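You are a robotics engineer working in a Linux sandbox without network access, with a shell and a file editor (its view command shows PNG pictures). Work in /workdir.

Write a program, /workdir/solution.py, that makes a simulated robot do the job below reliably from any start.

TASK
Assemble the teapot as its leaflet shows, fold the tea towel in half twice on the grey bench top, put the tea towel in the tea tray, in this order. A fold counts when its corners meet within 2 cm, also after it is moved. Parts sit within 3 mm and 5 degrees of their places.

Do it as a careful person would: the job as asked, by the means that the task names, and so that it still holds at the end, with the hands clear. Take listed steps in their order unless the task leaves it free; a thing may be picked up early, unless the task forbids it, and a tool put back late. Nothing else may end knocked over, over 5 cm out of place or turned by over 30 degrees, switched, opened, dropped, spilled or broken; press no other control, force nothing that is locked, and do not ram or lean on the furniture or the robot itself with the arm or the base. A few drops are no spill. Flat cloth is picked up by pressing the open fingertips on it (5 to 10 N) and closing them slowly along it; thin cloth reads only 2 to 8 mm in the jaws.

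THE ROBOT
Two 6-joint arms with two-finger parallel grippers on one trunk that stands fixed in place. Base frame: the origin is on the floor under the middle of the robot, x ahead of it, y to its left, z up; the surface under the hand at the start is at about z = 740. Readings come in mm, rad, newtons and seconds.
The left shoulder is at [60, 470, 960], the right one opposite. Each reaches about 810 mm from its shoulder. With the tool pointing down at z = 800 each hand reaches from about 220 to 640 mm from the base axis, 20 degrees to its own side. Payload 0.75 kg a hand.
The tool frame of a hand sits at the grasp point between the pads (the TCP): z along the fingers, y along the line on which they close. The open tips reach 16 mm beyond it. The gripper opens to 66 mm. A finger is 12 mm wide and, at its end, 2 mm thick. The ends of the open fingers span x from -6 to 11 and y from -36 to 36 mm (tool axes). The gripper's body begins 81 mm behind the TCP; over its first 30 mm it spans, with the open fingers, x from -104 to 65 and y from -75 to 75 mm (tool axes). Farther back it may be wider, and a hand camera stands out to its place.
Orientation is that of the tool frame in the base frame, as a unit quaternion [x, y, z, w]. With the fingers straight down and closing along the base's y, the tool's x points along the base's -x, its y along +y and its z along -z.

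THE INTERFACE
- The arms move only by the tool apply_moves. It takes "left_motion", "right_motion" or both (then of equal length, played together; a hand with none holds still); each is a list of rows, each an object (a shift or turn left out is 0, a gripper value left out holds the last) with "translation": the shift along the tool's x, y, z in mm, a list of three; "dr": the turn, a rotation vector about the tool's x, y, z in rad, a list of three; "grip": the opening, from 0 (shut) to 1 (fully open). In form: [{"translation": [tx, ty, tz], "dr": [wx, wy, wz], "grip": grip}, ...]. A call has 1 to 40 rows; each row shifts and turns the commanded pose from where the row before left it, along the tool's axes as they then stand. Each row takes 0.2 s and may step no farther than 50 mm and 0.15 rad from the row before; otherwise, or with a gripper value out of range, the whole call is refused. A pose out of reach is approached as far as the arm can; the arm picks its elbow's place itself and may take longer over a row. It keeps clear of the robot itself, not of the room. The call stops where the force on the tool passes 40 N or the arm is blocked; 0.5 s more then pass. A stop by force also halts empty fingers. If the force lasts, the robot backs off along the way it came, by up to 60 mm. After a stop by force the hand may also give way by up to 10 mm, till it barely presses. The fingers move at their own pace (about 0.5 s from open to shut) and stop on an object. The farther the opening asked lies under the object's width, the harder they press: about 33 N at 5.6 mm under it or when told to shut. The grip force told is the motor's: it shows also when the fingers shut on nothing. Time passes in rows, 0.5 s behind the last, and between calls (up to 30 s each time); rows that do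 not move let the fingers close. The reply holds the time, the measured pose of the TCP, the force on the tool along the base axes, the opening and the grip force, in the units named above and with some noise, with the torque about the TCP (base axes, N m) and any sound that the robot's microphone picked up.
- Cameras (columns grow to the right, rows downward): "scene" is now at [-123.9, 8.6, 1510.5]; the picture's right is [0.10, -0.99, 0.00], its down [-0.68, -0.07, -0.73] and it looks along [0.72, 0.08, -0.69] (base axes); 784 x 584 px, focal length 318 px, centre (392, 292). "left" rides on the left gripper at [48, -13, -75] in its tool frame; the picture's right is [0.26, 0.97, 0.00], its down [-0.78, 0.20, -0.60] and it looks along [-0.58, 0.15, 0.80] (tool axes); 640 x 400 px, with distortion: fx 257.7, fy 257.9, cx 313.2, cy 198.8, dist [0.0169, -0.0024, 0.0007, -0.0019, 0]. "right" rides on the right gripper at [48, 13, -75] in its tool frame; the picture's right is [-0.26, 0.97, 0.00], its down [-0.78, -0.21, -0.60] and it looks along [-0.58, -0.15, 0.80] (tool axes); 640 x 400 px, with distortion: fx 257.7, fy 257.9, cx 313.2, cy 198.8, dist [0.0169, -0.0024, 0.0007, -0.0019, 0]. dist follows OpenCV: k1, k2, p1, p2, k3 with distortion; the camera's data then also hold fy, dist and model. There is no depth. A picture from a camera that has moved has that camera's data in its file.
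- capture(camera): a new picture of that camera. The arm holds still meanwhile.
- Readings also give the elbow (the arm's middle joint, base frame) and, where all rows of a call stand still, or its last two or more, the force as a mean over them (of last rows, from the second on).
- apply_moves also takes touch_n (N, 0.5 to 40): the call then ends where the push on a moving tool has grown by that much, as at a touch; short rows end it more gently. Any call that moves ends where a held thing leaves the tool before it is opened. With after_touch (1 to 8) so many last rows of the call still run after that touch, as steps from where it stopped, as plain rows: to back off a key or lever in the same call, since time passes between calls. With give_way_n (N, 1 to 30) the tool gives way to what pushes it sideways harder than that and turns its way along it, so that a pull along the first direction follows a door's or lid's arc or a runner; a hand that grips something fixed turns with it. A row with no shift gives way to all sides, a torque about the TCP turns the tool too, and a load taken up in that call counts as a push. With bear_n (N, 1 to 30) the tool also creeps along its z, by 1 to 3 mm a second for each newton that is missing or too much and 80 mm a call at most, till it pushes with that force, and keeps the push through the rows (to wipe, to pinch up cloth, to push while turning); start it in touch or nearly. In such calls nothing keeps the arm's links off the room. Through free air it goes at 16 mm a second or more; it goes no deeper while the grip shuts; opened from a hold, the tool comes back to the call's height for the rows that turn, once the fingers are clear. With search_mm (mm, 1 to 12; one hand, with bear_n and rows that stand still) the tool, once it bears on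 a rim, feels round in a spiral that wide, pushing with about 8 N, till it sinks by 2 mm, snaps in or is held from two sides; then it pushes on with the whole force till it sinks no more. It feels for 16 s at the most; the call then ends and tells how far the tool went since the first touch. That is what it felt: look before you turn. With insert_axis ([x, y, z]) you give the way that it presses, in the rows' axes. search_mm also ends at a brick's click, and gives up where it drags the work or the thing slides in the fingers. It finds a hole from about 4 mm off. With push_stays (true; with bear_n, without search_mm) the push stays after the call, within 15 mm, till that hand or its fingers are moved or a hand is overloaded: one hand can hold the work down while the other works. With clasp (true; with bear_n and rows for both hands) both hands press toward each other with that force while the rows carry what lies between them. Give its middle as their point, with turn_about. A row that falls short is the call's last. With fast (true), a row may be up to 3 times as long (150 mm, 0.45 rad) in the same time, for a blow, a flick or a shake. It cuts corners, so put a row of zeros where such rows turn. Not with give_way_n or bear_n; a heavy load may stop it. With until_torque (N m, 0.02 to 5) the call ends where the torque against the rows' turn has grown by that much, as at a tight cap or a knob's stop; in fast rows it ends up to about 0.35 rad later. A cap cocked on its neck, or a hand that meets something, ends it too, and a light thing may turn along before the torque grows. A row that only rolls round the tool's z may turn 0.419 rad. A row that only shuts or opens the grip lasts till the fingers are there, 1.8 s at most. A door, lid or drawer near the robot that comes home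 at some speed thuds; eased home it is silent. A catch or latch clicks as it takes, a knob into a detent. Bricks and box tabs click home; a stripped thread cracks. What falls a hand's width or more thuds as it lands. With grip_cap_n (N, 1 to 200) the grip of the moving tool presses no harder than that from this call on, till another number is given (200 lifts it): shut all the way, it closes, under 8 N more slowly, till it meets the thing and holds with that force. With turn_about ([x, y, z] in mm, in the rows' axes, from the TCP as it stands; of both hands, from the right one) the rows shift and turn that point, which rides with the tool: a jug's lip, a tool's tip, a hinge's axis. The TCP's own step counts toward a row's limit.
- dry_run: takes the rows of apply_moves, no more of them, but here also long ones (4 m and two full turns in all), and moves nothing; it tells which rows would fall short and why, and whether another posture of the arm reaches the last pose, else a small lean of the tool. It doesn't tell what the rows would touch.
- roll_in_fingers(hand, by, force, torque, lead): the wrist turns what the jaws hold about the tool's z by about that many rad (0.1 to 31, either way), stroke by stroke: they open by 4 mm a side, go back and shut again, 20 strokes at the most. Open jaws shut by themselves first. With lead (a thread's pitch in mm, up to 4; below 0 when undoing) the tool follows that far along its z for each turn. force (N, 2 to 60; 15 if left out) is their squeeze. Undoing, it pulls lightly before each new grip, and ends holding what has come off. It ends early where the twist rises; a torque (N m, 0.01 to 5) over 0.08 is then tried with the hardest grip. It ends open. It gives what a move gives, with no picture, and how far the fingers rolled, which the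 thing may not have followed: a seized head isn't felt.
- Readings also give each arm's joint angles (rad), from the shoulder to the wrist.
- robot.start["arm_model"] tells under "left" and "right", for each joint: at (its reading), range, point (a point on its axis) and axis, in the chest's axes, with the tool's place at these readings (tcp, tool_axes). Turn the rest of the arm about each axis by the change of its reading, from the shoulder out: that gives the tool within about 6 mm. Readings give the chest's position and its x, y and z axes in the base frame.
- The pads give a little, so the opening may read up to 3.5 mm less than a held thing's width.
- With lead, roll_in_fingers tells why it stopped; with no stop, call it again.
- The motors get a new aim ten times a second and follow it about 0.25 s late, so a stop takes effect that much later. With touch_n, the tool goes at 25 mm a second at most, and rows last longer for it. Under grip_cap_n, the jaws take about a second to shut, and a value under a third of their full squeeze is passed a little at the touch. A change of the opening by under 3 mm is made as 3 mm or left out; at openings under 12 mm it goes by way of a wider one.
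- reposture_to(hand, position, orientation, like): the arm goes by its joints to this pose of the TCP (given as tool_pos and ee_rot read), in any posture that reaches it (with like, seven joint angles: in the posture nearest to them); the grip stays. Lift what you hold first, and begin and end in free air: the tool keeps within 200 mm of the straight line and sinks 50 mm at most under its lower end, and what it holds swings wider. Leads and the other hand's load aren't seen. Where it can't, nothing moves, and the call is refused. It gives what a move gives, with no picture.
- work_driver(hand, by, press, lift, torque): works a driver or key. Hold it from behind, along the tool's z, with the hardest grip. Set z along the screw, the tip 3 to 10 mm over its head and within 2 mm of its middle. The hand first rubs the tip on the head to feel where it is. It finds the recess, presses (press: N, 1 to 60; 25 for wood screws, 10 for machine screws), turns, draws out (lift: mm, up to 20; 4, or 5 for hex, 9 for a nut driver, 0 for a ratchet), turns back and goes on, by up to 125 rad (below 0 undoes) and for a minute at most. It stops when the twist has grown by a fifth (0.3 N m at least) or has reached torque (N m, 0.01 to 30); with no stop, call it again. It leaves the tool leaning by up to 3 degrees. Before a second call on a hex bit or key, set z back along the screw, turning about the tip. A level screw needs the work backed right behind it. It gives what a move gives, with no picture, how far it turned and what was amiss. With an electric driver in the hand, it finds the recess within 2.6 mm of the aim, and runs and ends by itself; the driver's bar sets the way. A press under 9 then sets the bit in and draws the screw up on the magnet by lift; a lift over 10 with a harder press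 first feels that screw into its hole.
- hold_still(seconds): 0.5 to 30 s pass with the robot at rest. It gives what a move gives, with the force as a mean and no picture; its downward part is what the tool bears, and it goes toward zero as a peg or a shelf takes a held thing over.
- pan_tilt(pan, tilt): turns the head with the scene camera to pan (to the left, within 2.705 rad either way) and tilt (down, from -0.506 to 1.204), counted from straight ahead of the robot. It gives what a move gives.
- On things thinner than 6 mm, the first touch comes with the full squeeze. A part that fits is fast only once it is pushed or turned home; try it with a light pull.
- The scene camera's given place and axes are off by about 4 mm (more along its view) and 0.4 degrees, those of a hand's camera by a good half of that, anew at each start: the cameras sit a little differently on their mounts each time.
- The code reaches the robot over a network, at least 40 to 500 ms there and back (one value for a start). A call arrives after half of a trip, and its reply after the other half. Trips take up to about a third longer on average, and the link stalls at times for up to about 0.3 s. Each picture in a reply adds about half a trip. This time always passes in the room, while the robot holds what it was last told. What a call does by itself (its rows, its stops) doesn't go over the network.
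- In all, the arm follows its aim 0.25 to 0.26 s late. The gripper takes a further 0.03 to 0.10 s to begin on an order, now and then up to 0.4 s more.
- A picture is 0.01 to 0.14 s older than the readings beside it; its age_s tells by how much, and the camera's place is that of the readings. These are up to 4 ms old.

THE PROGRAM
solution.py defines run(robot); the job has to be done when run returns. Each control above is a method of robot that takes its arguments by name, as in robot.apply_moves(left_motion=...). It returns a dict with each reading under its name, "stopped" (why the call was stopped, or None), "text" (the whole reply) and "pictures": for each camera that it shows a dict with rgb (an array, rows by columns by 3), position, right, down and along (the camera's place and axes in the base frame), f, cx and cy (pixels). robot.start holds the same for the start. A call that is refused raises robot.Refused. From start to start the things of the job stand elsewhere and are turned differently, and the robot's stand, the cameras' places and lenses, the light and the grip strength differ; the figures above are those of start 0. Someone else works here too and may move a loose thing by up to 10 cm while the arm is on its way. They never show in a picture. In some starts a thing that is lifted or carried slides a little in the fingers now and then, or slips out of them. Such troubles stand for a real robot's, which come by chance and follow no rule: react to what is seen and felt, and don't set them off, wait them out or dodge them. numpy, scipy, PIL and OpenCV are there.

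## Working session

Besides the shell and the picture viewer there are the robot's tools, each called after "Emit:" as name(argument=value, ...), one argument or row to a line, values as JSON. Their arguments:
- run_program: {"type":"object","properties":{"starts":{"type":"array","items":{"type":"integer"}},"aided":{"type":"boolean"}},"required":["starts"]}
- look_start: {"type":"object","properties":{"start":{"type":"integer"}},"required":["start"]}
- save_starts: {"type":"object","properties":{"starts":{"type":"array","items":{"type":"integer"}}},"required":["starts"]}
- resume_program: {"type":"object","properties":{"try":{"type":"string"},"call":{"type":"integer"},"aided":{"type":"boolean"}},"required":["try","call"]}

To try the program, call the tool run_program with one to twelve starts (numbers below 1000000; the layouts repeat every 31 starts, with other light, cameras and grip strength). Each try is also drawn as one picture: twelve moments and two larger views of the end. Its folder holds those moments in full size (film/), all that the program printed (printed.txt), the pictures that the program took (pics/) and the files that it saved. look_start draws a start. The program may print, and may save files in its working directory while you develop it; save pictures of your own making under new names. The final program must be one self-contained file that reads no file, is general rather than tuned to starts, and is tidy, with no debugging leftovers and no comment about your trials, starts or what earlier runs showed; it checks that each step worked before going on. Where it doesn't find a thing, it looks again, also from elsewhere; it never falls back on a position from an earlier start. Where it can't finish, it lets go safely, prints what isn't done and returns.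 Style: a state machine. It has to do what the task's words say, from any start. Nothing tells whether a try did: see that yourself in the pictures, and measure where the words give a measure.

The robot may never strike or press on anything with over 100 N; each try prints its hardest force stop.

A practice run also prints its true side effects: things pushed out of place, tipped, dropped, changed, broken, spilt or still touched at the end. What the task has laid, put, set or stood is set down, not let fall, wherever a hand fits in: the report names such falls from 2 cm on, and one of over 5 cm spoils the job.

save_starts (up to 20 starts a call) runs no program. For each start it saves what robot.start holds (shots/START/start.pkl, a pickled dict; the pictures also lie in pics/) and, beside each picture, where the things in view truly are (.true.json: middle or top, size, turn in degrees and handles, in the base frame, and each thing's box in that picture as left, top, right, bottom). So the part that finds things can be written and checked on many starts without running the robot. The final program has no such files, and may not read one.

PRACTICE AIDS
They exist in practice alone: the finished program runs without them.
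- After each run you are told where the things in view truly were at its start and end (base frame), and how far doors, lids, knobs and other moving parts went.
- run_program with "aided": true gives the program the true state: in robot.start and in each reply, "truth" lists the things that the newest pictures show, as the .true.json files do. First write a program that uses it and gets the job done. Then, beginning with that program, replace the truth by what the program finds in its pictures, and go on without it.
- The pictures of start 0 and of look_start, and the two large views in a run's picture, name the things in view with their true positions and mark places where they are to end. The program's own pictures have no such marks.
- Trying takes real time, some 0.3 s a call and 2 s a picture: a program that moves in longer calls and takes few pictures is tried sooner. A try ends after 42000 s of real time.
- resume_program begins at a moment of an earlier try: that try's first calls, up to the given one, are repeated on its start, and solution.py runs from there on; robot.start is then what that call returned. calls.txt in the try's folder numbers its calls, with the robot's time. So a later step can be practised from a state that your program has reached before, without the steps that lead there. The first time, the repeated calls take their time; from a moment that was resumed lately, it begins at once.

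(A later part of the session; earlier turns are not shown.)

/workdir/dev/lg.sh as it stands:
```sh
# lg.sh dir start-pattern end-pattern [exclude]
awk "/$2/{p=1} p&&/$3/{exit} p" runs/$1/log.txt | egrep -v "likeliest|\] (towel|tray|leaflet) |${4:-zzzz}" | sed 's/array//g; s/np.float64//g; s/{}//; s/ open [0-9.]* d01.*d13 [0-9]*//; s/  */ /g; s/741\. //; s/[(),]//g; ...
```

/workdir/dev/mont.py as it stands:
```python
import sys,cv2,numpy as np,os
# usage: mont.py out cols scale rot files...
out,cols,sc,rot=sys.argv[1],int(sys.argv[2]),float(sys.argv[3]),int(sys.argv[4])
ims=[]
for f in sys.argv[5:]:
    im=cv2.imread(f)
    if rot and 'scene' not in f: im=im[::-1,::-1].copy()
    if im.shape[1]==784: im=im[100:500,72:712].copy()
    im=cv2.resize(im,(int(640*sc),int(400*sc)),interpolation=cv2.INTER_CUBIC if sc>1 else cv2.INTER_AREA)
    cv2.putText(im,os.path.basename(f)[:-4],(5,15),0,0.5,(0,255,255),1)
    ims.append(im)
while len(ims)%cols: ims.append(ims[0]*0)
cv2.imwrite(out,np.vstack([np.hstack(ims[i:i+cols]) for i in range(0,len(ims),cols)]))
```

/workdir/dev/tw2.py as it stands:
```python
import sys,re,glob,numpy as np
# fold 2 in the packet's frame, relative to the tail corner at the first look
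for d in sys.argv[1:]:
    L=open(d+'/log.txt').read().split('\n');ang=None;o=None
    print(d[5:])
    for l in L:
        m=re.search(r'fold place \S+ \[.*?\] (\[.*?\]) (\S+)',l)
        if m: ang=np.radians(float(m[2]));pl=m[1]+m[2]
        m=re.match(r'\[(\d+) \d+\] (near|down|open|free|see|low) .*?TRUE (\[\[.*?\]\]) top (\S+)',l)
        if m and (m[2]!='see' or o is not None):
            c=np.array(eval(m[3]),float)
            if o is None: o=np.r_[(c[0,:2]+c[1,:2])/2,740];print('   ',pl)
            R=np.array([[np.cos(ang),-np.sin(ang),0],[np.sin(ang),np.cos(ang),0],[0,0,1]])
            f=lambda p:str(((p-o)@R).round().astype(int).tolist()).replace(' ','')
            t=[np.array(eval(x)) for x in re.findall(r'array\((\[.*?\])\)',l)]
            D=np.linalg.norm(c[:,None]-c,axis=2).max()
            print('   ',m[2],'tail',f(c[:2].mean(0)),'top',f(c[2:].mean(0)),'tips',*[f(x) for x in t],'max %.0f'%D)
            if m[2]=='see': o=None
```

```bash
cd /workdir && cat src/75_assembly.py src/30_parts.py
```

```text
# ---------------------------------------------------------------- assembling the teapot

class Assembly:
    """Puts the teapot together on its base, part by part."""

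    def __init__(self, worker):
        self.worker, self.bench = worker, worker.bench
        self.built = [BASE]
        self.part = DISH            # the part in hand, or about to be taken
        self.arm = None             # the arm that handles it
        self.axes = None            # the tool's axes for taking it and for putting it down
        self.hold = None            # its foot and axes in the tool frame
        self.goal = None            # where it is to stand, unless that is its seat

    @property
    def builder(self):
        return min(self.worker.arms, key=lambda arm: length(arm.shoulder - self.bench.feet[BASE]))

    @property
    def seat(self):
        fit = FITS[self.part]
        # The play in the seat is used to keep the stack over the middle of the base.
        socket, base = self.bench.feet[fit.socket if fit.socket in self.built else BASE], self.bench.feet[BASE]
        off = at_height(socket - base, 0)
        return at_height(socket - off * min(0.8 / (length(off) + 1e-6), 1), base[2] + fit.seat)

    @property
    def landmark(self):
        """The part by which the stack is best recognised."""
        return [part for part in self.built if part.radius > 40][-1]

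    def sighting(self, view, part, reach, screens=None):
        poses = self.bench.poses
        return Sighting(view, part, poses[part], {**poses, **(screens or {})}).search(reach)

    def shift_stack(self, foot):
        shift = at_height(foot - self.bench.feet[self.landmark], 0)
        self.bench.feet.update({part: self.bench.feet[part] + shift for part in self.built})

    def look_for(self, scene, part):
        """Where the scene camera shows the part's foot: near its last place, or else anywhere on the bench."""
        seen = self.sighting(scene, part, 3).refine()
        if seen.merit < GOOD_MATCH:
            seen = scan(scene, part, self.bench.feet[part][2] if part in self.built else BENCH)
        dbg("around", part.name, seen.merit, seen.foot, dbg_true(part))  #DBG
        if seen.merit < GOOD_MATCH:
            raise StepFailed(f"the {part.name} is not to be seen")
        return seen.foot

    def find_stack(self, scene):
        self.shift_stack(self.look_for(scene, self.landmark))
        self.bench.handle = handle_bearing(scene, self.bench.feet[TEAPOT])

    def look_around(self, scene):
        """Find the loose parts and the stack anew."""
        for part in PARTS[len(self.built):]:
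            foot = self.look_for(scene, part)
            if length(foot - self.seat) > 20:
                foot = Sighting(scene, part, (self.bench.on_top(foot), UPRIGHT)).search(3).refine().foot
            self.bench.feet[part] = foot
        self.find_stack(scene)

    def check_complete(self, scene):
        self.find_stack(scene)
        if length(self.look_for(scene, LID) - self.bench.feet[LID]) > 12:
            raise StepFailed("the lid is not on the teapot")

    def holds(self, arm, start, end, onto):
        """The cost and the tool axes at both ends for taking the part from one place to another."""
        part, bench = self.part, self.bench
        around, beside = bench.obstacles(part, *(onto if start[2] > BENCH + 4 else [])), bench.obstacles(part, *onto)
        best = np.inf, None, None
        for lean in LEANS:
            if 2 * lean / DEG > best[0]:
                break
            across = bench.handle + np.array([90, -90]) * DEG if part is TEAPOT else None
            cost, pick = best_hold(arm, part, start, lean, around, across)
            if pick is not None:
                # With handle and spout in line with the robot, the teapot leaves most room beside it.
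                favourite = -arm.sign * 90 * DEG if part is TEAPOT else None
                more, place = best_hold(arm, part, end, lean, beside, favourite=favourite)
                if cost + more < best[0]:
                    best = cost + more, pick, place
        return best

    def hemmed_in(self, part):
        """Whether the teapot, once it stands on the warmer, would leave the hand little room at this part."""
        foot, base = self.bench.feet[part], self.bench.feet[BASE]
        teapot = [base + FITS[TEAPOT].seat * UP + surface(TEAPOT, handle) for handle in (0, np.pi)]
        obstacles = np.concatenate([self.bench.obstacles(part, TEAPOT), *teapot])
        return length(foot - base) < 220 and all(best_hold(self.builder, part, foot, lean, obstacles)[0] > 35
                                                 for lean in LEANS)

    def plan(self):
        """Choose the part, the arm and the hold: straight to the seat, or else to a spot that suits the builder."""
        bench, due = self.bench, PARTS[len(self.built)]
        self.part = next(filter(self.hemmed_in, (STRAINER, LID)), due) if due is TEAPOT else due
        self.arm, self.goal, foot, cost = self.builder, None, bench.feet[self.part], np.inf
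        if self.part is due:
            cost, *self.axes = self.holds(self.arm, foot, self.seat, self.built)
            if cost < 100 or length(foot - self.seat) < 20 and cost < np.inf:
                return
        spots = [spot for spot in bench.open_spots(80, self.part)
                 if abs(spot[1]) < 250 and length(spot - bench.feet[BASE]) > 230]
        spots.sort(key=lambda spot: abs(length((spot - self.builder.shoulder)[:2]) - 520) + 0.1 * spot[0])
        giver = min(self.worker.arms, key=lambda arm: length(arm.shoulder - foot))
        for spot in spots:
            first, *axes = self.holds(giver, foot, spot, [])
            if first < cost and self.holds(self.builder, spot, self.seat, self.built)[0] < min(cost, 120):
                self.arm, self.goal, self.axes = giver, spot, axes
                return
        if cost == np.inf:
            raise StepFailed(f"no hand can take the {self.part.name} to its place")

    def unseated_poses(self):
        """The ways in which the part may rest on the rim of its seat: level, or with one side sunk in."""
        depth = min(FITS[self.part].depth, 9)
        angle = depth / (2 * self.part.section[1, 0])
        return [(self.seat + depth * UP, UPRIGHT),
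                *((self.seat + depth / 2 * UP, rot(angle * direction(k * 45 * DEG))) for k in range(8))]

    def find_part(self, reach):
        """The part as the hand's camera sees it, where it should be."""
        foot, view = self.bench.feet[self.part], self.worker.hand_view(self.arm)
        guesses = [((foot, UPRIGHT), 1)]
        if length((foot - self.seat)[:2]) < 20:
            guesses = [((self.seat, UPRIGHT), 1)] + [(pose, 0.9) for pose in self.unseated_poses()]
        seen = likeliest(view, self.part, guesses, reach, 25, self.bench.poses)
        dbg("seen", self.part.name, seen.merit, seen.foot, seen.tilt / DEG, dbg_true(self.part))  #DBG
        if seen.merit < (FAIR_MATCH if length(seen.foot - foot) < 8 else GOOD_MATCH):
            raise StepFailed(f"the {self.part.name} is not where it was")
        self.bench.feet[self.part] = seen.foot
        return seen

    def holding(self):
        return self.hold is not None and self.arm.opening > max(FITS[self.part].width - 6, 1.0)

    def over_seat(self):
        """Whether the hand is where a part that left it would have dropped onto its seat."""
        point, axes = self.arm.pose
        return self.hold is not None and length((point + axes @ self.hold[0] - self.seat)[:2]) < 15

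    def check_hold(self):
        """See that the part is in the fingers, and how far it has slid or swung in them."""
        if not self.holding():
            raise StepFailed(f"the {self.part.name} is not in the fingers")
        view = self.worker.hand_view(self.arm)
        seen, axes = as_held(view, self.part, self.hold), view.tool[1]
        dbg("hold", self.part.name, self.arm.opening, seen.merit, seen.foot, seen.tilt / DEG, (seen.foot - view.tool[0]) @ axes - self.hold[0], dbg_true(self.part))  #DBG
        if seen.merit > FAIR_MATCH:
            self.hold = (seen.foot - view.tool[0]) @ axes, axes.T @ seen.axes
        return seen

    def pick(self):
        worker, arm, part, fit = self.worker, self.arm, self.part, FITS[self.part]
        dbg("plan", part.name, arm.side, self.goal, [(round(bearing(-a[:, 0]) / DEG), round(np.arccos(-a[2, 2]) / DEG)) for a in self.axes])  #DBG
        worker.park(*(other for other in worker.arms if other is not arm))
        worker.grip([arm], MAX_OPENING, grip_cap_n=fit.squeeze)
        worker.travel(arm, vantage(grasp_pose(arm, part, self.bench.feet[part], self.axes[0])))
        seen = self.find_part(30)
        grasp = grasp_pose(arm, part, seen.foot + fit.tips * (seen.axes[:, 2] - UP), self.axes[0])
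        worker.grip([arm], fit.gap)
        worker.move(arm, raised(grasp, 25), raised(grasp, 15), step=12)
        worker.settle(arm, raised(grasp, 14), 1.5, 4)
        worker.settle(arm, grasp, 1.2, 4)
        worker.grip([arm], *np.linspace(fit.gap, fit.width, 4)[1:], 0, grip_cap_n=fit.squeeze)
        point, axes = arm.pose
        foot = (seen.foot - point) @ axes
        swing = np.cross(UP, seen.axes[:, 2]) @ axes[:, 1]
        self.hold = np.array([foot[0], -arm.sign * fit.aside, foot[2]]), rot_y(swing) @ axes.T
        worker.shift(arm, (14 + fit.depth * (seen.foot[2] > BENCH + 4)) * UP, step=6)
        self.check_hold()

    def holding_at(self, foot):
        """The pose that has the held part upright with its foot at this point."""
        axes = self.axes[1]
        axes = rot(np.cross(axes @ self.hold[1][:, 2], UP)) @ axes
        return foot - axes @ self.hold[0], axes

    def carry_to(self, pose):
        load = self.hold[0] + surface(self.part, self.bench.handle) @ self.hold[1].T
        self.worker.travel(self.arm, pose, self.part, load, step=20)

    def carry(self):
        """Take the part over its seat, and see on the way whether the stack still stands where it did."""
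        arm, fit = self.arm, FITS[self.part]
        above = raised(self.holding_at(self.seat), fit.depth + 20)
        back, aside = unit(at_height(above[1][:, 0], 0)), above[1][:, 1]
        obstacles = self.bench.obstacles(self.part)
        shifts = [30 * back + 30 * UP, 150 * back, 110 * aside + 40 * UP, -110 * aside + 40 * UP, 200 * back + 80 * UP]
        for shift in shifts[self.part is TEAPOT:]:
            pose = above[0] + shift, above[1]
            if arm.reaches(pose) and room(arm, pose, arm.opening, obstacles) > 15:
                self.carry_to(pose)
                held = self.check_hold()
                seen = self.sighting(held.view, self.landmark, 30, {self.part: (held.foot, held.axes)}).refine()
                dbg("stack?", seen.merit, seen.share, seen.foot - self.bench.feet[self.landmark])  #DBG
                if seen.merit > 0.35:
                    if length(seen.foot - self.bench.feet[self.landmark]) > 3 or fit.socket is BASE:
                        self.shift_stack(seen.foot)
                    self.carry_to(raised(self.holding_at(self.seat), fit.depth + 20))
                    return
        raise StepFailed(f"the {self.landmark.name} is not where it was")

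    def release(self, foot):
        worker, arm, fit = self.worker, self.arm, FITS[self.part]
        worker.grip([arm], fit.width + 4, min(fit.width + 14, MAX_OPENING))
        self.hold, self.bench.feet[self.part] = None, foot
        if self.part is TEAPOT:
            self.bench.handle += bearing(self.axes[1][:, 0]) - bearing(self.axes[0][:, 0])
        point, axes = arm.pose
        worker.shift(arm, 25 * UP, step=6)
        worker.grip([arm], MAX_OPENING)
        worker.move(arm, vantage((point + fit.aside * (0.5 * UP - arm.sign * axes[:, 1]), axes)))

    def set_down(self):
        """Stand the part on the spot where the other hand takes it over."""
        self.carry_to(raised(self.holding_at(self.goal), 18))
        self.check_hold()
        self.worker.move(self.arm, self.holding_at(self.goal), step=4)
        self.release(self.goal)

    def put_back(self):
        """Stand the held part on the free spot that is nearest to where it came from."""
        bench, lean = self.bench, np.arccos(min(-self.axes[0][2, 2], 1))
        spots = sorted(bench.open_spots(self.part.radius + 40, self.part), key=lambda spot: length(spot - bench.feet[self.part]))
        for spot in spots:
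            axes = best_hold(self.arm, self.part, spot, lean, bench.obstacles(self.part), [bearing(-self.axes[0][:, 0])])[1]
            if axes is not None:
                self.goal, self.axes[1] = spot, axes
                return self.set_down()
        raise StepFailed(f"there is no spot to put the {self.part.name} down")

    def insert(self):
        """Lower the part as far as the fingers may follow; if it rests on the rim, circle until it finds the mouth."""
        worker, arm, fit = self.worker, self.arm, FITS[self.part]
        for radius in (1.5, 3.0):
            self.check_hold()
            point, axes = home = self.holding_at(self.seat)
            lowest = max(self.seat[2] + fit.depth - tips_of(home)[2] + 6 * abs(axes[2, 0]), 0)
            inside = max(fit.depth - 7, lowest)
            worker.settle(arm, raised(home, fit.depth + 3), 1.0, 5)
            worker.move(arm, raised(home, inside), step=2)
            dbg("lowered", arm.pose[0] - home[0] - inside * UP, inside, arm.force)  #DBG
            if arm.pose[0][2] - point[2] > inside + 2:
                worker.follow({arm: [(point + radius * min(4 - 4 * t, 1) * direction(6 * np.pi * t) + inside * UP, axes)
                                     for t in np.linspace(0, 1, 22)]})
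                dbg("circled", arm.pose[0] - home[0] - inside * UP, arm.force)  #DBG
            if arm.pose[0][2] - point[2] < inside + 2.5:
                if inside > lowest:
                    worker.move(arm, raised(home, lowest), step=5)
                return self.release(self.seat)
            if radius > 2 and arm.pose[0][2] - point[2] < 14:
                return self.release(self.seat)
            worker.move(arm, raised(home, fit.depth + 8), step=4)
        raise StepFailed(f"the {self.part.name} does not go into its seat")

    def check_seat(self):
        """Whether the part sits level in its seat; if so, it counts as built."""
        part, seen = self.part, self.find_part(14)
        if self.landmark is BASE:
            base = self.sighting(seen.view, BASE, 8).refine()
            if base.merit > GOOD_MATCH:
                self.shift_stack(base.foot)
        dbg("SEATED", part.name, seen.merit, seen.foot - self.seat, seen.tilt / DEG, dbg_true(part), dbg_true(FITS[part].socket))  #DBG
        if seen.tilt > 2.5 * DEG or abs(seen.foot[2] - self.seat[2]) > 2 or length(seen.foot - self.seat) > 5:
            return False
        self.bench.feet[part] = at_height(seen.foot, self.seat[2])
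        self.built.append(part)
        return True
# ---------------------------------------------------------------- the teapot's parts

class Part:
    """A round part, given by its section (radius, height) and recognised by outline and colour.

    creases: corners of the section that show as lines even where they are no silhouette.
    patches: circles (radius, height) on it, each with its colour against the bench.
    """

    def __init__(self, name, section, creases, patches):
        self.name, self.creases, self.patches = name, creases, patches
        self.section = np.array(section, float)
        self.radius, self.height = self.section.max(0)
        solid = np.zeros((420, 280), np.uint8)
        cv2.fillPoly(solid, [np.rint((self.section + [0, 2]) * 4).astype(np.int32)], 1)
        self.solid = cv2.erode(solid, np.ones((3, 3))) > 0

    def hides(self, points, eye):
        """Which of the points the part hides from the eye, all in its own frame."""
        rays = unit(eye - points)
        first = np.maximum(((UP * self.height / 2 - points) * rays).sum(1) - 70, 1.2)
        spots = points[:, None] + rays[:, None] * (first[:, None] + np.arange(140))[..., None]
        return self.solid[np.clip(spots[..., 2] * 4 + 8.5, 0, 419).astype(int),
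                          np.minimum(length(spots[..., :2]) * 4 + 0.5, 279).astype(int)].any(1)

    def outline(self, eye, step):
        """Points on the lines that show from the eye, and points just ahead of them on those lines."""
        far = length(eye[:2]) + 1e-6
        sides = np.roll(self.section, -1, 0) - self.section
        found = []
        for index, (r, z) in enumerate(self.section):
            (dr0, dz0), (dr, dz) = sides[index - 1], sides[index]
            if r == 0:
                continue
            angles = np.linspace(-np.pi, np.pi, int(2 * np.pi * r / step) + 4, endpoint=False)
            below, above = [b * (far * np.cos(angles) - r) > a * (eye[2] - z) for a, b in ((dr0, dz0), (dr, dz))]
            shown = (below != above) & (dr0 * dz > dz0 * dr) | below & above & (index in self.creases)
            found += [[(r, z, angle), (r, z, angle + 0.01)] for angle in angles[shown]]
            cosine = (r + dr / dz * (eye[2] - z)) / far if dz > 0 else 1
            count = int(np.hypot(dr, dz) / step + 0.5) if abs(cosine) < 0.95 else 0
            found += [[(r + dr * t, z + dz * t, sign * np.arccos(cosine)) for t in ((k + 0.5) / count, (k + 0.6) / count)]
                      for k in range(count) for sign in (1, -1)]
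        r, z, angle = np.array(found).T
        points, ahead = np.stack([r * np.cos(angle + bearing(eye)), r * np.sin(angle + bearing(eye)), z], -1)
        shown = ~self.hides(points, eye)
        return points[shown], ahead[shown]

    def swatches(self, eye):
        """Visible points on the patches, and their colours."""
        circle = np.array([direction(angle) for angle in np.arange(12) * 30 * DEG])
        points = np.concatenate([r * circle + z * UP for r, z, _ in self.patches])
        colours = np.repeat([colour for _, _, colour in self.patches], len(circle), axis=0)
        shown = ~self.hides(points, eye)
        return points[shown], colours[shown]


BLACK, STEEL, WHITE = (-0.87, 0.02, 0.0), (-0.35, 0.0, -0.01), (0.38, 0.02, 0.04)
GREEN, CREAM = (-0.83, -0.22, 0.19), (0.19, 0.07, 0.26)
BASE = Part("warmer base",
            [(0, 0), (59.9, 0), (59.9, 4.5), (58.4, 6), (45, 6), (45, 11.5), (43.5, 13), (41, 13), (41, 6), (28, 6),
             (28, 11), (26, 11), (24.6, 9.5), (24.6, 6), (0, 6)],
            [6, 7, 10, 11], [(55, 6, BLACK), (34, 6, BLACK)])
DISH = Part("candle dish", [(0, 0), (23.9, 0), (23.9, 13), (21.1, 13), (19.6, 11.5), (19.6, 4), (0, 4)],
            [2, 4, 5], [(22.5, 13, GREEN), (12, 4, GREEN)])
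TEALIGHT = Part("tealight", [(0, 0), (19, 0), (18.5, 16), (0, 16)], [2], [(11, 16, WHITE)])
RING = Part("warmer ring", [(45.6, 1.5), (47, 0), (48.9, 0), (48.9, 45), (47.1, 45), (45.6, 43.5)],
            [3, 5], [(49, 22, STEEL), (45.5, 30, STEEL)])
TEAPOT = Part("teapot",
              [(0, 0), (45, 0), (45, 6), (51.4, 6), (60.3, 22.9), (61.4, 39.5), (60.8, 50.6), (53.2, 67.5),
               (40, 75.4), (28.9, 80.2), (28.9, 92), (25.9, 92), (25.9, 78.2), (50, 50), (40, 10), (0, 10)],
              [9], [(47, 71.5, CREAM), (57, 60, CREAM)])
STRAINER = Part("strainer",
                [(0, 0), (24.4, 0), (24.4, 55.7), (29, 55.7), (29, 66), (28, 67), (22.4, 67), (21, 65.5), (21, 3),
                 (0, 3)],
                [4, 7], [(24.4, 25, STEEL), (21, 50, BLACK), (29, 61, STEEL)])
LID = Part("lid",
           [(0, 0), (19, 0), (19, 8), (29.8, 8), (29.8, 10), (25.7, 14), (8.7, 14), (8.7, 28.6), (5.4, 32), (0, 32)],
           [6], [(20, 14, CREAM), (4, 32, GREEN)])
PARTS = [BASE, DISH, TEALIGHT, RING, TEAPOT, STRAINER, LID]
UPRIGHT = np.eye(3)
GOOD_MATCH, FAIR_MATCH = 0.42, 0.27


class Sighting:
    """A part's pose as one picture shows it. screens holds the poses of parts that may hide it."""

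    def __init__(self, view, part, pose, screens=None):
        self.view, self.part, self.screens = view, part, screens or {}
        self.eye, self.camera_axes = view.eye, view.axes
        self.foot, self.axes = pose
        self.merit = self.share = 0.0

    @property
    def distance(self):
        return length(self.view.eye - self.foot)

    @property
    def tilt(self):
        return np.arccos(min(self.axes[2, 2], 1))

    def unscreened(self, points):
        shown = np.ones(len(points), bool)
        for part, (foot, axes) in self.screens.items():
            if part is not self.part:
                shown &= ~part.hides((points - foot) @ axes, (self.view.eye - foot) @ axes)
        return shown

    def lines(self):
        """The outline's points, their pixels and the normals there."""
        step = max(2 * self.distance / self.view.focal[0], self.part.radius / 12)
        outline = self.part.outline((self.view.eye - self.foot) @ self.axes, step)
        points, ahead = self.foot + np.array(outline) @ self.axes.T
        shown = self.unscreened(points)
        pixels = self.view.project(points[shown])
        return points[shown], pixels, normals_of(pixels, self.view.project(ahead[shown]))

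    def search(self, reach):
        """Slide the part to where outline and colours match best, within so many pixels."""
        view = self.view
        points, pixels, normals = self.lines()
        swatches, colours = self.part.swatches((view.eye - self.foot) @ self.axes)
        swatches = self.foot + swatches @ self.axes.T
        shown = self.unscreened(swatches)
        if len(points) < 10 or not shown.any():
            self.merit = self.share = 0.0
            return self
        shifts = np.mgrid[-reach:reach + 1, -reach:reach + 1].reshape(2, -1, 1).transpose(1, 2, 0)

        def mean_in_view(values, spots):
            clear = view.sample(view.clear, spots)
            return (values * clear).mean(1) / np.maximum(clear.mean(1), 0.45)

        match = view.sample(view.grain, pixels + shifts) * (normals @ [1, -1j]) ** 2
        spots = view.project(swatches[shown]) + shifts
        misfit = length((view.sample(view.colour, spots) - colours[shown]) / ([0.7, 0.22, 0.22] if view.arm else [0.4, 0.13, 0.13]))
        merit = mean_in_view(match.real, pixels + shifts) * np.sqrt(mean_in_view(1 / (1 + misfit ** 2), spots))
        best = merit.argmax()
        self.merit, self.share = merit[best], view.sample(view.clear, pixels + shifts[best]).mean()
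        if self.merit > 0 and reach:
            middle = points.mean(0)
            self.foot = self.foot + view.cast(view.project(middle) + shifts[best], middle[2]) - middle
        return self

    def refine(self, rise=0.3, tip=0.2 * DEG):
        """Fit the outline to the edges. rise and tip: how far height and tilt may be off."""
        view = self.view
        stiffness = np.diag(1 / np.array([20, 20, rise, tip, tip]) ** 2)
        total = np.zeros(5)
        for reach in (4, 3, 3, 2, 2) if self.distance < 300 else (3, 2, 2, 2):
            points, pixels, normals = self.lines()
            clear = view.sample(view.clear, pixels)
            if clear.sum() < 10:
                break
            gaps, weights = view.nearest_edges(pixels, normals, reach)
            weights *= clear * 10 / clear.sum() / (1 + (3 * gaps / reach) ** 2)
            pivot = self.foot + self.axes[:, 2] * self.part.height / 2
            motions = [*np.eye(3), *(np.cross(axis, points - pivot) for axis in np.eye(3)[:2])]
            slopes = np.array([((view.project(points + motion / 1000) - pixels) * normals).sum(1) * 1000
                               for motion in motions])
            step = np.linalg.solve(slopes * weights @ slopes.T + stiffness, slopes * weights @ gaps - stiffness @ total)
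            total += step
            turn = rot([*step[3:], 0])
            self.foot, self.axes = pivot + step[:3] + turn @ (self.foot - pivot), turn @ self.axes
        return self.search(0)

    def crispness(self):
        """The merit, weighed by how exactly the outline lies on edges."""
        _, pixels, normals = self.lines()
        clear = self.view.sample(self.view.clear, pixels)
        if clear.sum() < 10:
            return 0.0
        gaps, weights = self.view.nearest_edges(pixels, normals, 2)
        return self.merit * (weights / (1 + (2 * gaps) ** 2))[clear].mean()


def likeliest(view, part, guesses, reach, stray, screens=None):
    """The best sighting that grows out of these (pose, odds); stray is how far it may move from its guess."""
    def score(pose, odds):
        seen = Sighting(view, part, pose, screens).search(reach).refine(0.6, 0.5 * DEG)
        return (seen.crispness() + 0.04) * odds / (1 + (length(seen.foot - pose[0]) / stray) ** 2), seen

    scores = [score(*guess) for guess in guesses]
    dbg("likeliest", [round(100 * s[0]) for s in scores])  #DBG
    return max(scores, key=lambda scored: scored[0])[1]


def as_held(view, part, hold):
    """The part in the fingers, which may have slid down or swung since it lay there as in hold."""
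    tips, axes = tips_of(view.tool), view.tool[1]
    guesses = [((tips + axes @ rot_y(swing * DEG) @ (hold[0] - FINGERTIP) - slide * UP, axes @ rot_y(swing * DEG) @ hold[1]),
                (0.7 if slide else 1) * (0.6 if swing else 1))
               for slide in (0, 2.5, 5, 8) for swing in (0, -6, 6, -13, 13)]
    return likeliest(view, part, guesses, 5, 3.0)


def scan(view, part, height=BENCH):
    """The best match for a part with its foot at this height, anywhere over the bench."""
    cells = np.mgrid[230:880:80, -720:900:100, height:height + 0.5].reshape(3, -1).T
    reaches = (60 * view.focal[0] / np.maximum((cells - view.eye) @ view.axes[:, 2], 300)).astype(int)
    found = [Sighting(view, part, (cell, UPRIGHT)).search(reach)
             for cell, reach, shown in zip(cells, reaches, view.shows(cells)) if shown]
    found.sort(key=lambda sighting: -sighting.merit)
    return max((sighting.search(2).refine() for sighting in found[:4]), key=lambda sighting: sighting.merit)
```

```bash
cd /workdir && python dev/tw2.py runs/059_start{93,94,95,96,97,98,100,101,104} | grep -v "  see\|  low\|  near" | cut -c1-150; grep -h "corner 1 -1" runs/059_start{93,94,95,96,97,98,100,101,104}/log.txt | tail -n 100| awk 'NR%2==0' | sed 's/.*corner 1 -1//' | cut -c1-150
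```

```text
059_start93
    [370.  80. 741.]-25.00
    down tail [-1,0,2] top [-20,3,38] tips [-44,112,38] [-37,32,31] max 44
    open tail [-1,0,2] top [1,7,39] tips [-41,150,62] [-25,32,24] max 39
    free tail [0,0,2] top [13,3,4] tips [-41,150,62] [5,34,23] max 19
059_start94
    [410.  20. 741.]-30.00
    down tail [0,0,2] top [-25,-2,34] tips [-45,111,41] [-40,27,30] max 47
    open tail [0,0,2] top [-9,18,36] tips [-47,146,67] [-27,29,23] max 53
    free tail [0,0,2] top [4,-11,6] tips [-47,146,67] [5,34,24] max 16
059_start95
    [410.  10. 741.]-35.00
    down tail [0,0,2] top [-20,2,44] tips [-44,115,39] [-39,34,29] max 53
    open tail [0,0,2] top [4,6,38] tips [-47,151,63] [-25,36,23] max 42
    free tail [0,0,2] top [13,2,5] tips [-47,151,63] [1,36,24] max 17
059_start96
    [390.   0. 741.]-35.00
    down tail [0,0,2] top [-21,2,46] tips [-44,113,40] [-40,33,28] max 54
    open tail [0,0,2] top [4,7,38] tips [-45,150,62] [-25,34,24] max 42
    free tail [0,0,2] top [13,0,10] tips [-45,150,62] [2,35,22] max 20
059_start97
    [370. -10. 741.]-35.00
    down tail [0,0,2] top [-20,3,35] tips [-43,110,39] [-38,33,30] max 47
    open tail [0,0,2] top [-5,1,16] tips [-43,144,68] [-23,33,24] max 20
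    free tail [0,0,2] top [-4,-6,4] tips [-43,144,68] [4,33,25] max 11
059_start98
    [390. -10. 741.]-35.00
    down tail [0,0,2] top [-23,4,42] tips [-41,112,38] [-38,31,31] max 52
    open tail [0,0,2] top [-2,0,18] tips [-44,148,60] [-24,33,23] max 25
    free tail [0,0,2] top [-9,-8,5] tips [-44,148,60] [4,33,24] max 20
059_start100
    [410.  20. 741.]-35.00
    down tail [0,0,2] top [-23,-1,38] tips [-43,110,38] [-37,28,28] max 47
    open tail [0,0,2] top [-15,-2,26] tips [-48,146,60] [-25,34,25] max 33
    free tail [0,0,2] top [-11,-8,6] tips [-48,146,60] [2,31,14] max 17
059_start101
    [390.   0. 741.]-35.00
    down tail [0,0,2] top [-21,-3,42] tips [-42,110,40] [-38,29,31] max 53
    open tail [0,0,2] top [1,-2,29] tips [-46,147,64] [-25,31,24] max 37
    free tail [0,0,2] top [7,-9,4] tips [-46,147,64] [3,33,24] max 15
059_start104
    [370.  80. 741.]-25.00
    down tail [0,0,2] top [-19,0,37] tips [-43,110,39] [-39,31,30] max 45
    open tail [0,0,2] top [2,1,28] tips [-39,148,62] [-27,30,24] max 32
    free tail [0,0,2] top [6,-6,4] tips [-39,148,62] [4,33,23] max 13
 0.94 [431.   -9.2 741. ] moved [ 1.  13.9] 0.00 true-seen [[-1.9, -0.7, 2.0], [-6.3, 1.6, 0.0]]
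 0.91 [475.7 -72.2 741. ] moved [14.8 15.7] 0.00 true-seen [[-1.2, 0.7, 2.0], [-7.2, 3.0, 0.0]]
 0.86 [454.6 -92.  741. ] moved [3.3 9.9] 0.00 true-seen [[1.3, -2.8, 2.0], [-5.1, -2.4, 0.0]]
 0.91 [431.6 -97.5 741. ] moved [ 0.3 14.4] 0.00 true-seen [[1.2, -1.0, 2.0], [-6.6, -0.4, 0.0]]
 0.91 [ 426.2 -112.8  741. ] moved [14.9  9.1] 0.00 true-seen [[-0.0, -0.3, 2.0], [-9.2, 0.6, 0.0]]
 0.90 [ 433.4 -113.6  741. ] moved [2.1 8.3] 0.00 true-seen [[-1.5, -0.3, 2.0], [-4.6, 2.4, 0.0]]
 0.93 [467.3 -81.2 741. ] moved [16.1 10.7] 0.00 true-seen [[-1.2, -0.6, 2.0], [-7.1, 2.6, 0.0]]
 0.92 [ 438.2 -102.1  741. ] moved [6.9 9.8] 0.00 true-seen [[-0.5, 2.2, 2.0], [-6.9, 2.6, 0.0]]
 0.91 [433.  -14.5 741. ] moved [2.9 8.6] 0.00 true-seen [[0.7, 0.9, 2.0], [-5.9, 3.3, 0.0]]
```

```bash
cd /workdir && python dev/tw2.py runs/058_start* | grep -v "  see\|  low\|  near\|741" | sed 's/tail [^ ]* //; s/tips [^ ]* /tips /' | awk '/^058/{printf "\n%s",$0;next}{printf " |%s",$0}' | sed 's/  */ /g' | cut -c1-200; python dev/mont.py /tmp/a.png 4 0.62 0 runs/059_start96/s*{right_down,left_low,right_open,right_free}.png runs/059_start98/s*{right_down,left_low,right_open,right_free}.png runs/059_start100/s*{right_down,left_low,right_open,right_free}.png runs/059_start94/s*{right_down,left_low,right_open,right_free}.png
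```

```text
058_start62 | down top [-8,1,31] tips [-27,32,30] max 36 | open top [5,1,23] tips [-16,36,24] max 29 | free top [7,-6,4] tips [6,35,24] max 15
058_start66 | down top [-13,10,43] tips [-24,40,32] max 47 | open top [12,9,22] tips [-8,42,24] max 28 | free top [13,2,2] tips [18,39,24] max 19
058_start67 | down top [-15,1,41] tips [-29,31,29] max 47 | open top [11,7,30] tips [-16,33,24] max 32 | free top [15,-3,2] tips [13,35,23] max 18
058_start68 | down top [-12,7,44] tips [-29,31,30] max 46 | open top [11,10,26] tips [-19,35,24] max 35 | free top [16,0,2] tips [9,36,23] max 20
058_start69 | down top [-13,3,43] tips [-30,32,30] max 49 | open top [9,1,26] tips [-16,34,24] max 28 | free top [13,-5,2] tips [9,37,26] max 18
058_start73 | down top [-16,-1,36] tips [-34,32,32] max 42 | open top [10,5,19] tips [-20,32,24] max 26 | free top [10,2,22] tips [-9,32,24] max 26
058_start74 | down top [-13,2,43] tips [-32,32,29] max 50 | open top [9,-2,30] tips [-15,36,24] max 33 | free top [12,-8,2] tips [11,37,21] max 18
058_start76 | down top [-23,-6,28] tips [-33,31,28] max 37 | open top [-1,-4,20] tips [-19,33,25] max 24 | free top [1,-8,6] tips [9,37,22] max 15
058_start77 | down top [-18,10,36] tips [-27,35,30] max 46 | open top [1,12,39] tips [-13,37,25] max 45 | free top [17,3,10] tips [14,37,24] max 27
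058_start78 | down top [-15,4,40] tips [-31,30,29] max 46 | open top [9,8,32] tips [-19,34,25] max 35 | free top [13,0,2] tips [10,36,24] max 20
058_start82 | down top [-17,6,41] tips [-33,32,30] max 47 | open top [2,16,32] tips [-21,34,23] max 45 | free top [15,-1,2] tips [9,36,24] max 20
058_start90 | down top [-12,1,36] tips [-31,31,32] max 42 | open top [10,2,20] tips [-15,32,23] max 28 | free top [12,-5,2] tips [12,35,23] max 19
```

View /tmp/a.png

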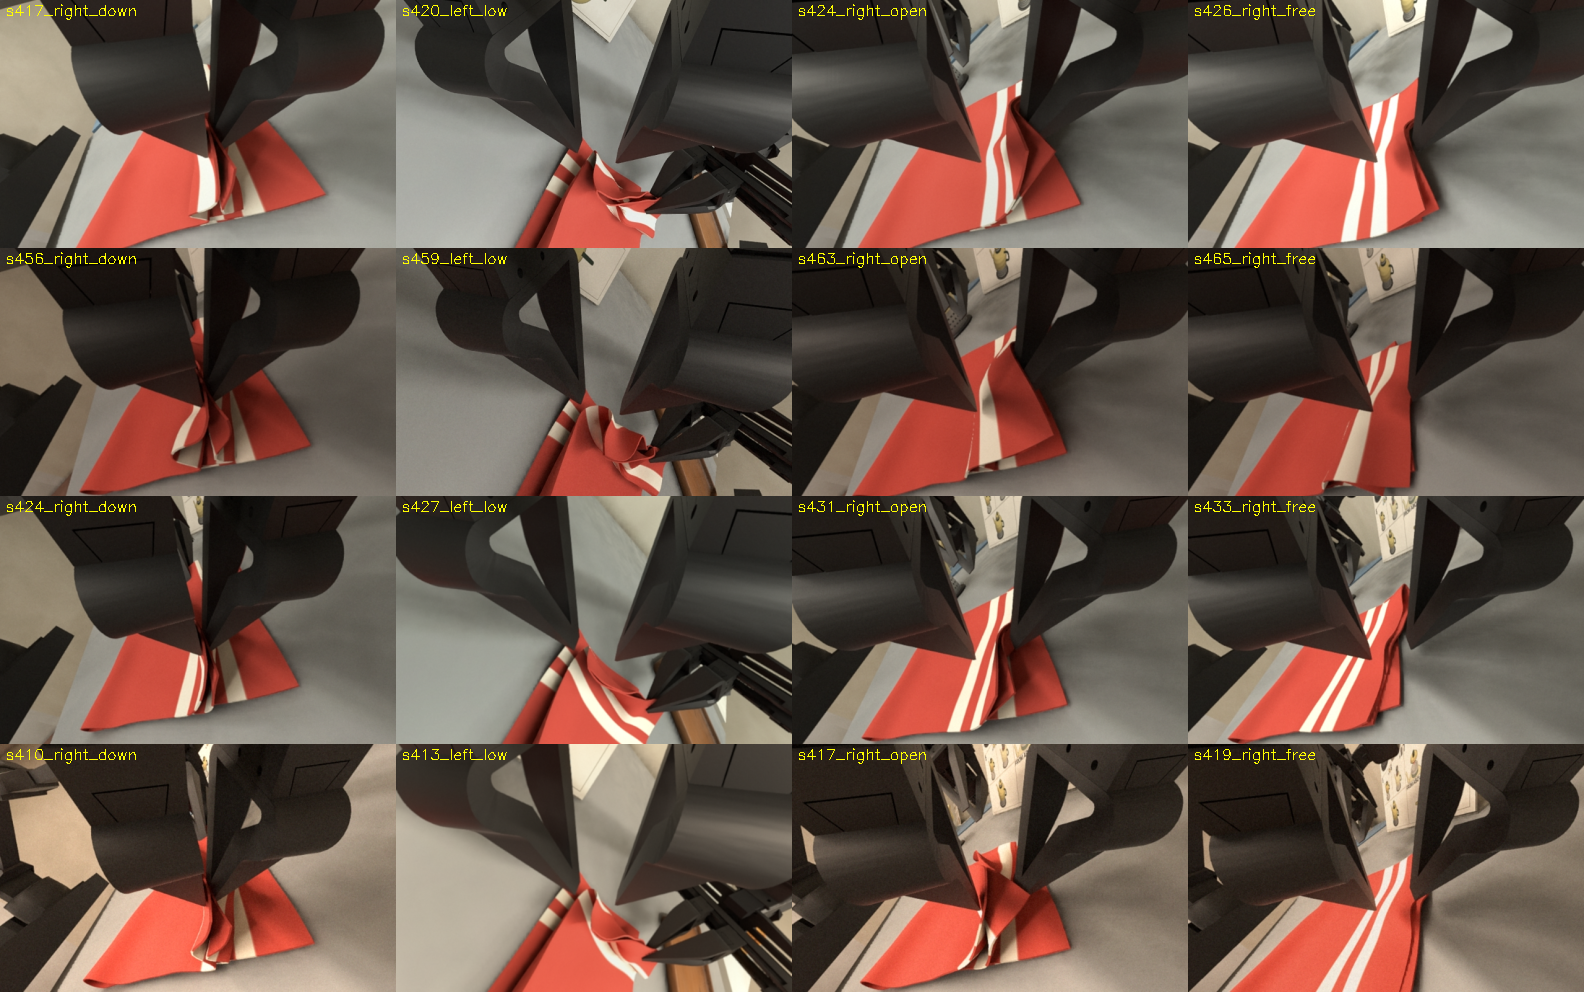

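```bash
cd /workdir && python dev/mont.py /tmp/a.png 4 0.55 0 runs/059_start96/s*{scene_top,left_top,right_top,right_near}.png runs/059_start100/s*{scene_top,left_top,right_top,right_near}.png; for d in runs/058_start*; do grep -h "corner 1 -1" $d/log.txt | tail -n 1 | sed 's/.*moved//; s/0.00 true.*//' | tr '\n' ' '; grep "fold place" $d/log.txt | tail -n 1 | sed 's/.*\] \(-[0-9.]*\) .*/\1/' | tr '\n' ' '; echo $d; done
```

```text
 [16.4  4.5]  -25.00 runs/058_start62
 [ 5.9 -9. ]  -35.00 runs/058_start66
 [11.2  5.6]  -35.00 runs/058_start67
 [20.2 11.5]  -35.00 runs/058_start68
 [17.3  3.8]  -35.00 runs/058_start69
 [14.9 12.9]  -25.00 runs/058_start73
 [14.3  4.7]  -35.00 runs/058_start74
 [30.1 16.8]  -35.00 runs/058_start76
 [ 8.8 -4.9]  -35.00 runs/058_start77
 [20.5 10.1]  -35.00 runs/058_start78
 [21.2  5.9]  -35.00 runs/058_start82
 [16.9 10.2]  -35.00 runs/058_start90
```

View /tmp/a.png

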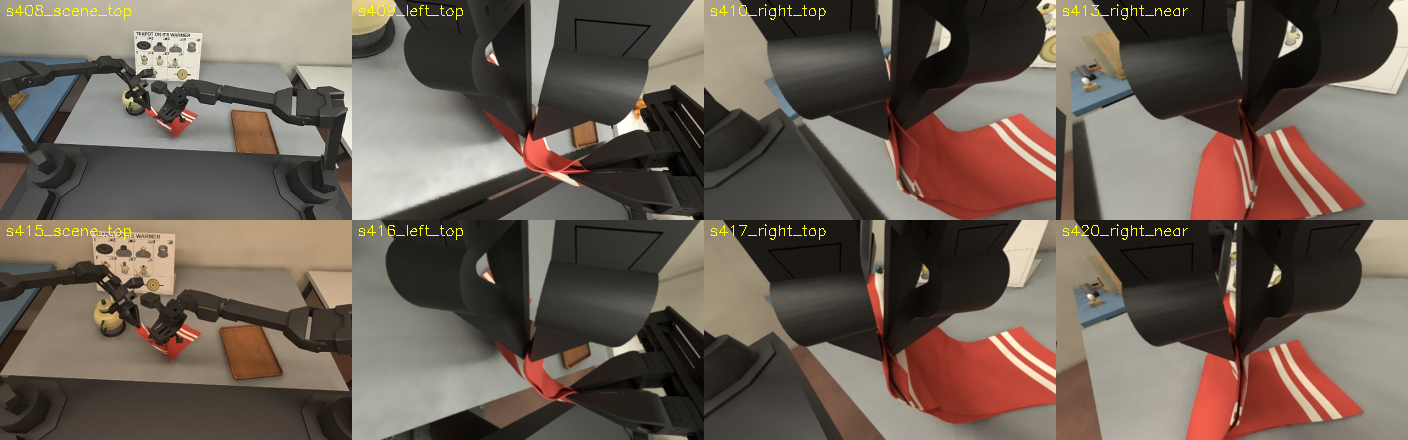

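```bash
cd /workdir && W=215 sh dev/lg.sh 059_start102 "plan teapot" "zzzzz" "stops so far: [2-9]" | head -75
```

```text
277 plan teapot left None [-10 0 -90 0]
280 seen teapot 0.87 [358 294 739] 0.15 TRUE [358 295 786] z [740 832] tilt 0
288 hold teapot 57.50 0.71 [355 296 751] 1.00 [-0.7 0.4 0.3] TRUE [355 297 798] z [751 845] tilt 1
288 STATE seat_part
290 hold teapot 57.50 0.72 [524 427 808] 0.23 [0. 0.1 0.1] TRUE [524 428 855] z [808 901] tilt 0
290 stack? 0.59 1.00 [ 1.7 3.9 -0. ]
292 hold teapot 57.50 0.76 [528 277 811] 0.05 [ 0.1 -0. 0.1] TRUE [529 277 858] z [811 905] tilt 0
297 lowered [-0.1 -2.4 0.4] 0 [ 0.5 -0.3 0.3]
301 STATE check_part
302 seen teapot 0.87 [527 277 785 ] 0.19 TRUE [527 277 831] z [785 877] tilt 0
302 SEATED teapot 0.87 [-0.3 -2.6 -0. ] 0.19 TRUE [527 277 831] z [785 877] tilt 0 TRUE [526 276 768] z [746 791] tilt 0
302 STATE pick_part
302 plan strainer left None [-4 0 -23 0]
305 seen strainer 0.54 [503 441 740 ] 0.02 TRUE [504 442 773] z [740 807] tilt 0
314 hold strainer 56.10 0.48 [503 441 751] 0.50 [-0.8 0. -0.1] TRUE [503 442 785] z [751 819] tilt 1
314 STATE seat_part
316 hold strainer 56.10 0.59 [500 288 919] 0.43 [0.2 0.4 7.9] TRUE [500 289 954] z [919 988] tilt 1
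316 stack? 0.75 0.98 [-1.8 0.7 -0. ]
318 hold strainer 56.10 0.48 [526 278 897] 0.12 [-0.4 -0.5 -0. ] TRUE [526 279 931] z [897 966] tilt 2
324 lowered [-0.4 -1.3 2.6] 48 [ 0.3 -0.3 0.7]
325 circled [-1.4 -0.8 -2.2] [ 5.1 -3.3 -0.7]
330 STATE check_part
331 seen strainer 0.51 [522 279 830] 0.03 TRUE [528 278 855] z [822 889] tilt 0
331 SEATED strainer 0.51 [-4.4 0.6 8.9] 0.03 TRUE [528 278 855] z [822 889] tilt 0 TRUE [528 277 831] z [785 877] tilt 0
331 STATE pick_part
331 plan strainer left None [-23 0 -23 0]
334 seen strainer 0.60 [527 277 822] 0.03 TRUE [528 278 855] z [822 889] tilt 0
347 hold strainer 57.50 0.47 [526 278 885] 0.78 [-0.6 0.5 -0.1] TRUE [528 278 918] z [885 952] tilt 0
347 STATE seat_part
349 hold strainer 57.50 0.49 [500 291 927] 0.30 [-0. 0. -0.1] TRUE [501 293 960] z [926 994] tilt 1
349 stack? 0.19 1.00 [25.5 14.1 -0. ]
351 hold strainer 57.50 0.52 [389 336 895] 0.21 [-0. 0. -0.1] TRUE [389 337 928] z [894 962] tilt 1
351 stack? 0.04 1.00 [ 39.3 -19.1 0. ]
353 hold strainer 57.50 0.48 [569 380 939] 0.22 [-0. -0. -0.] TRUE [571 381 972] z [938 1006] tilt 1
353 stack? 0.07 0.63 [ 0.9 19.3 0. ]
355 hold strainer 57.50 0.50 [484 174 940 ] 0.49 [ 0. 0. -0.] TRUE [485 175 973] z [939 1007] tilt 1
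355 stack? 0.09 0.89 [-25.2 -28.1 0. ]
357 hold strainer 57.50 0.52 [342 357 977] 0.44 [0. 0.1 0. ] TRUE [343 358 1010] z [976 1044] tilt 1
357 stack? 0.00 0.00 [-41.2 40. 0. ]
357 FAILED the teapot is not where it was
357 STATE look_for_parts
358 off {'left': [ 2.7 -2.  9.3]}
359 hold strainer 57.70 0.47 [383 207 767] 0.88 [0.8 0.4 0.1] TRUE [380 210 810] z [777 844] tilt 0
360 TEXT ['stops so far: 1 the hardest at 48 N' 'stopped in row 6 left hand: the force on the tool passed its limit at 48 N the readings are from after the stop; the commanded pose is now the measured one']
360 FAILED stopped in row 6 left hand: the force on the tool passed its limit at 48 N the readings are from after the stop; the commanded pose is now the measured one
360 STATE look_for_parts
361 TEXT ['stops so far: 1 the hardest at 48 N']
361 off {'left': [ 3.6 -2.3 9.3]}
362 hold strainer 57.70 0.46 [385 205 767 ] 1.40 [-0. -0. 0.1] TRUE [381 208 811] z [777 844] tilt 0
363 FAILED stopped in row 8 left hand: the force on the tool passed its limit at 51 N the readings are from after the stop; the commanded pose is now the measured one
363 STATE look_for_parts
364 off {'left': [ 4.4 -3.4 9.2]}
365 hold strainer 57.70 0.47 [385 204 767 ] 1.64 [-0.1 -0.1 0.1] TRUE [382 207 811] z [777 844] tilt 0
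366 FAILED stopped in row 8 left hand: the force on the tool passed its limit at 54 N the readings are from after the stop; the commanded pose is now the measured one
366 STATE look_for_parts
367 off {'left': [ 4.3 -4.5 9. ]}
368 hold strainer 57.70 0.46 [386 203 766] 1.83 [-0.1 -0. 0.1] TRUE [382 206 811] z [777 844] tilt 0
369 FAILED stopped in row 7 left hand: the force on the tool passed its limit at 42 N the readings are from after the stop; the commanded pose is now the measured one
369 STATE give_up
370 off {'left': [ 3.9 -4.2 9. ]}
371 hold strainer 57.70 0.48 [385 203 766] 1.52 [0.2 0.1 0.1] TRUE [381 207 811] z [777 844] tilt 0
372 FAILED stopped in row 7 left hand: the force on the tool passed its limit at 44 N the readings are from after the stop; the commanded pose is now the measured one
```

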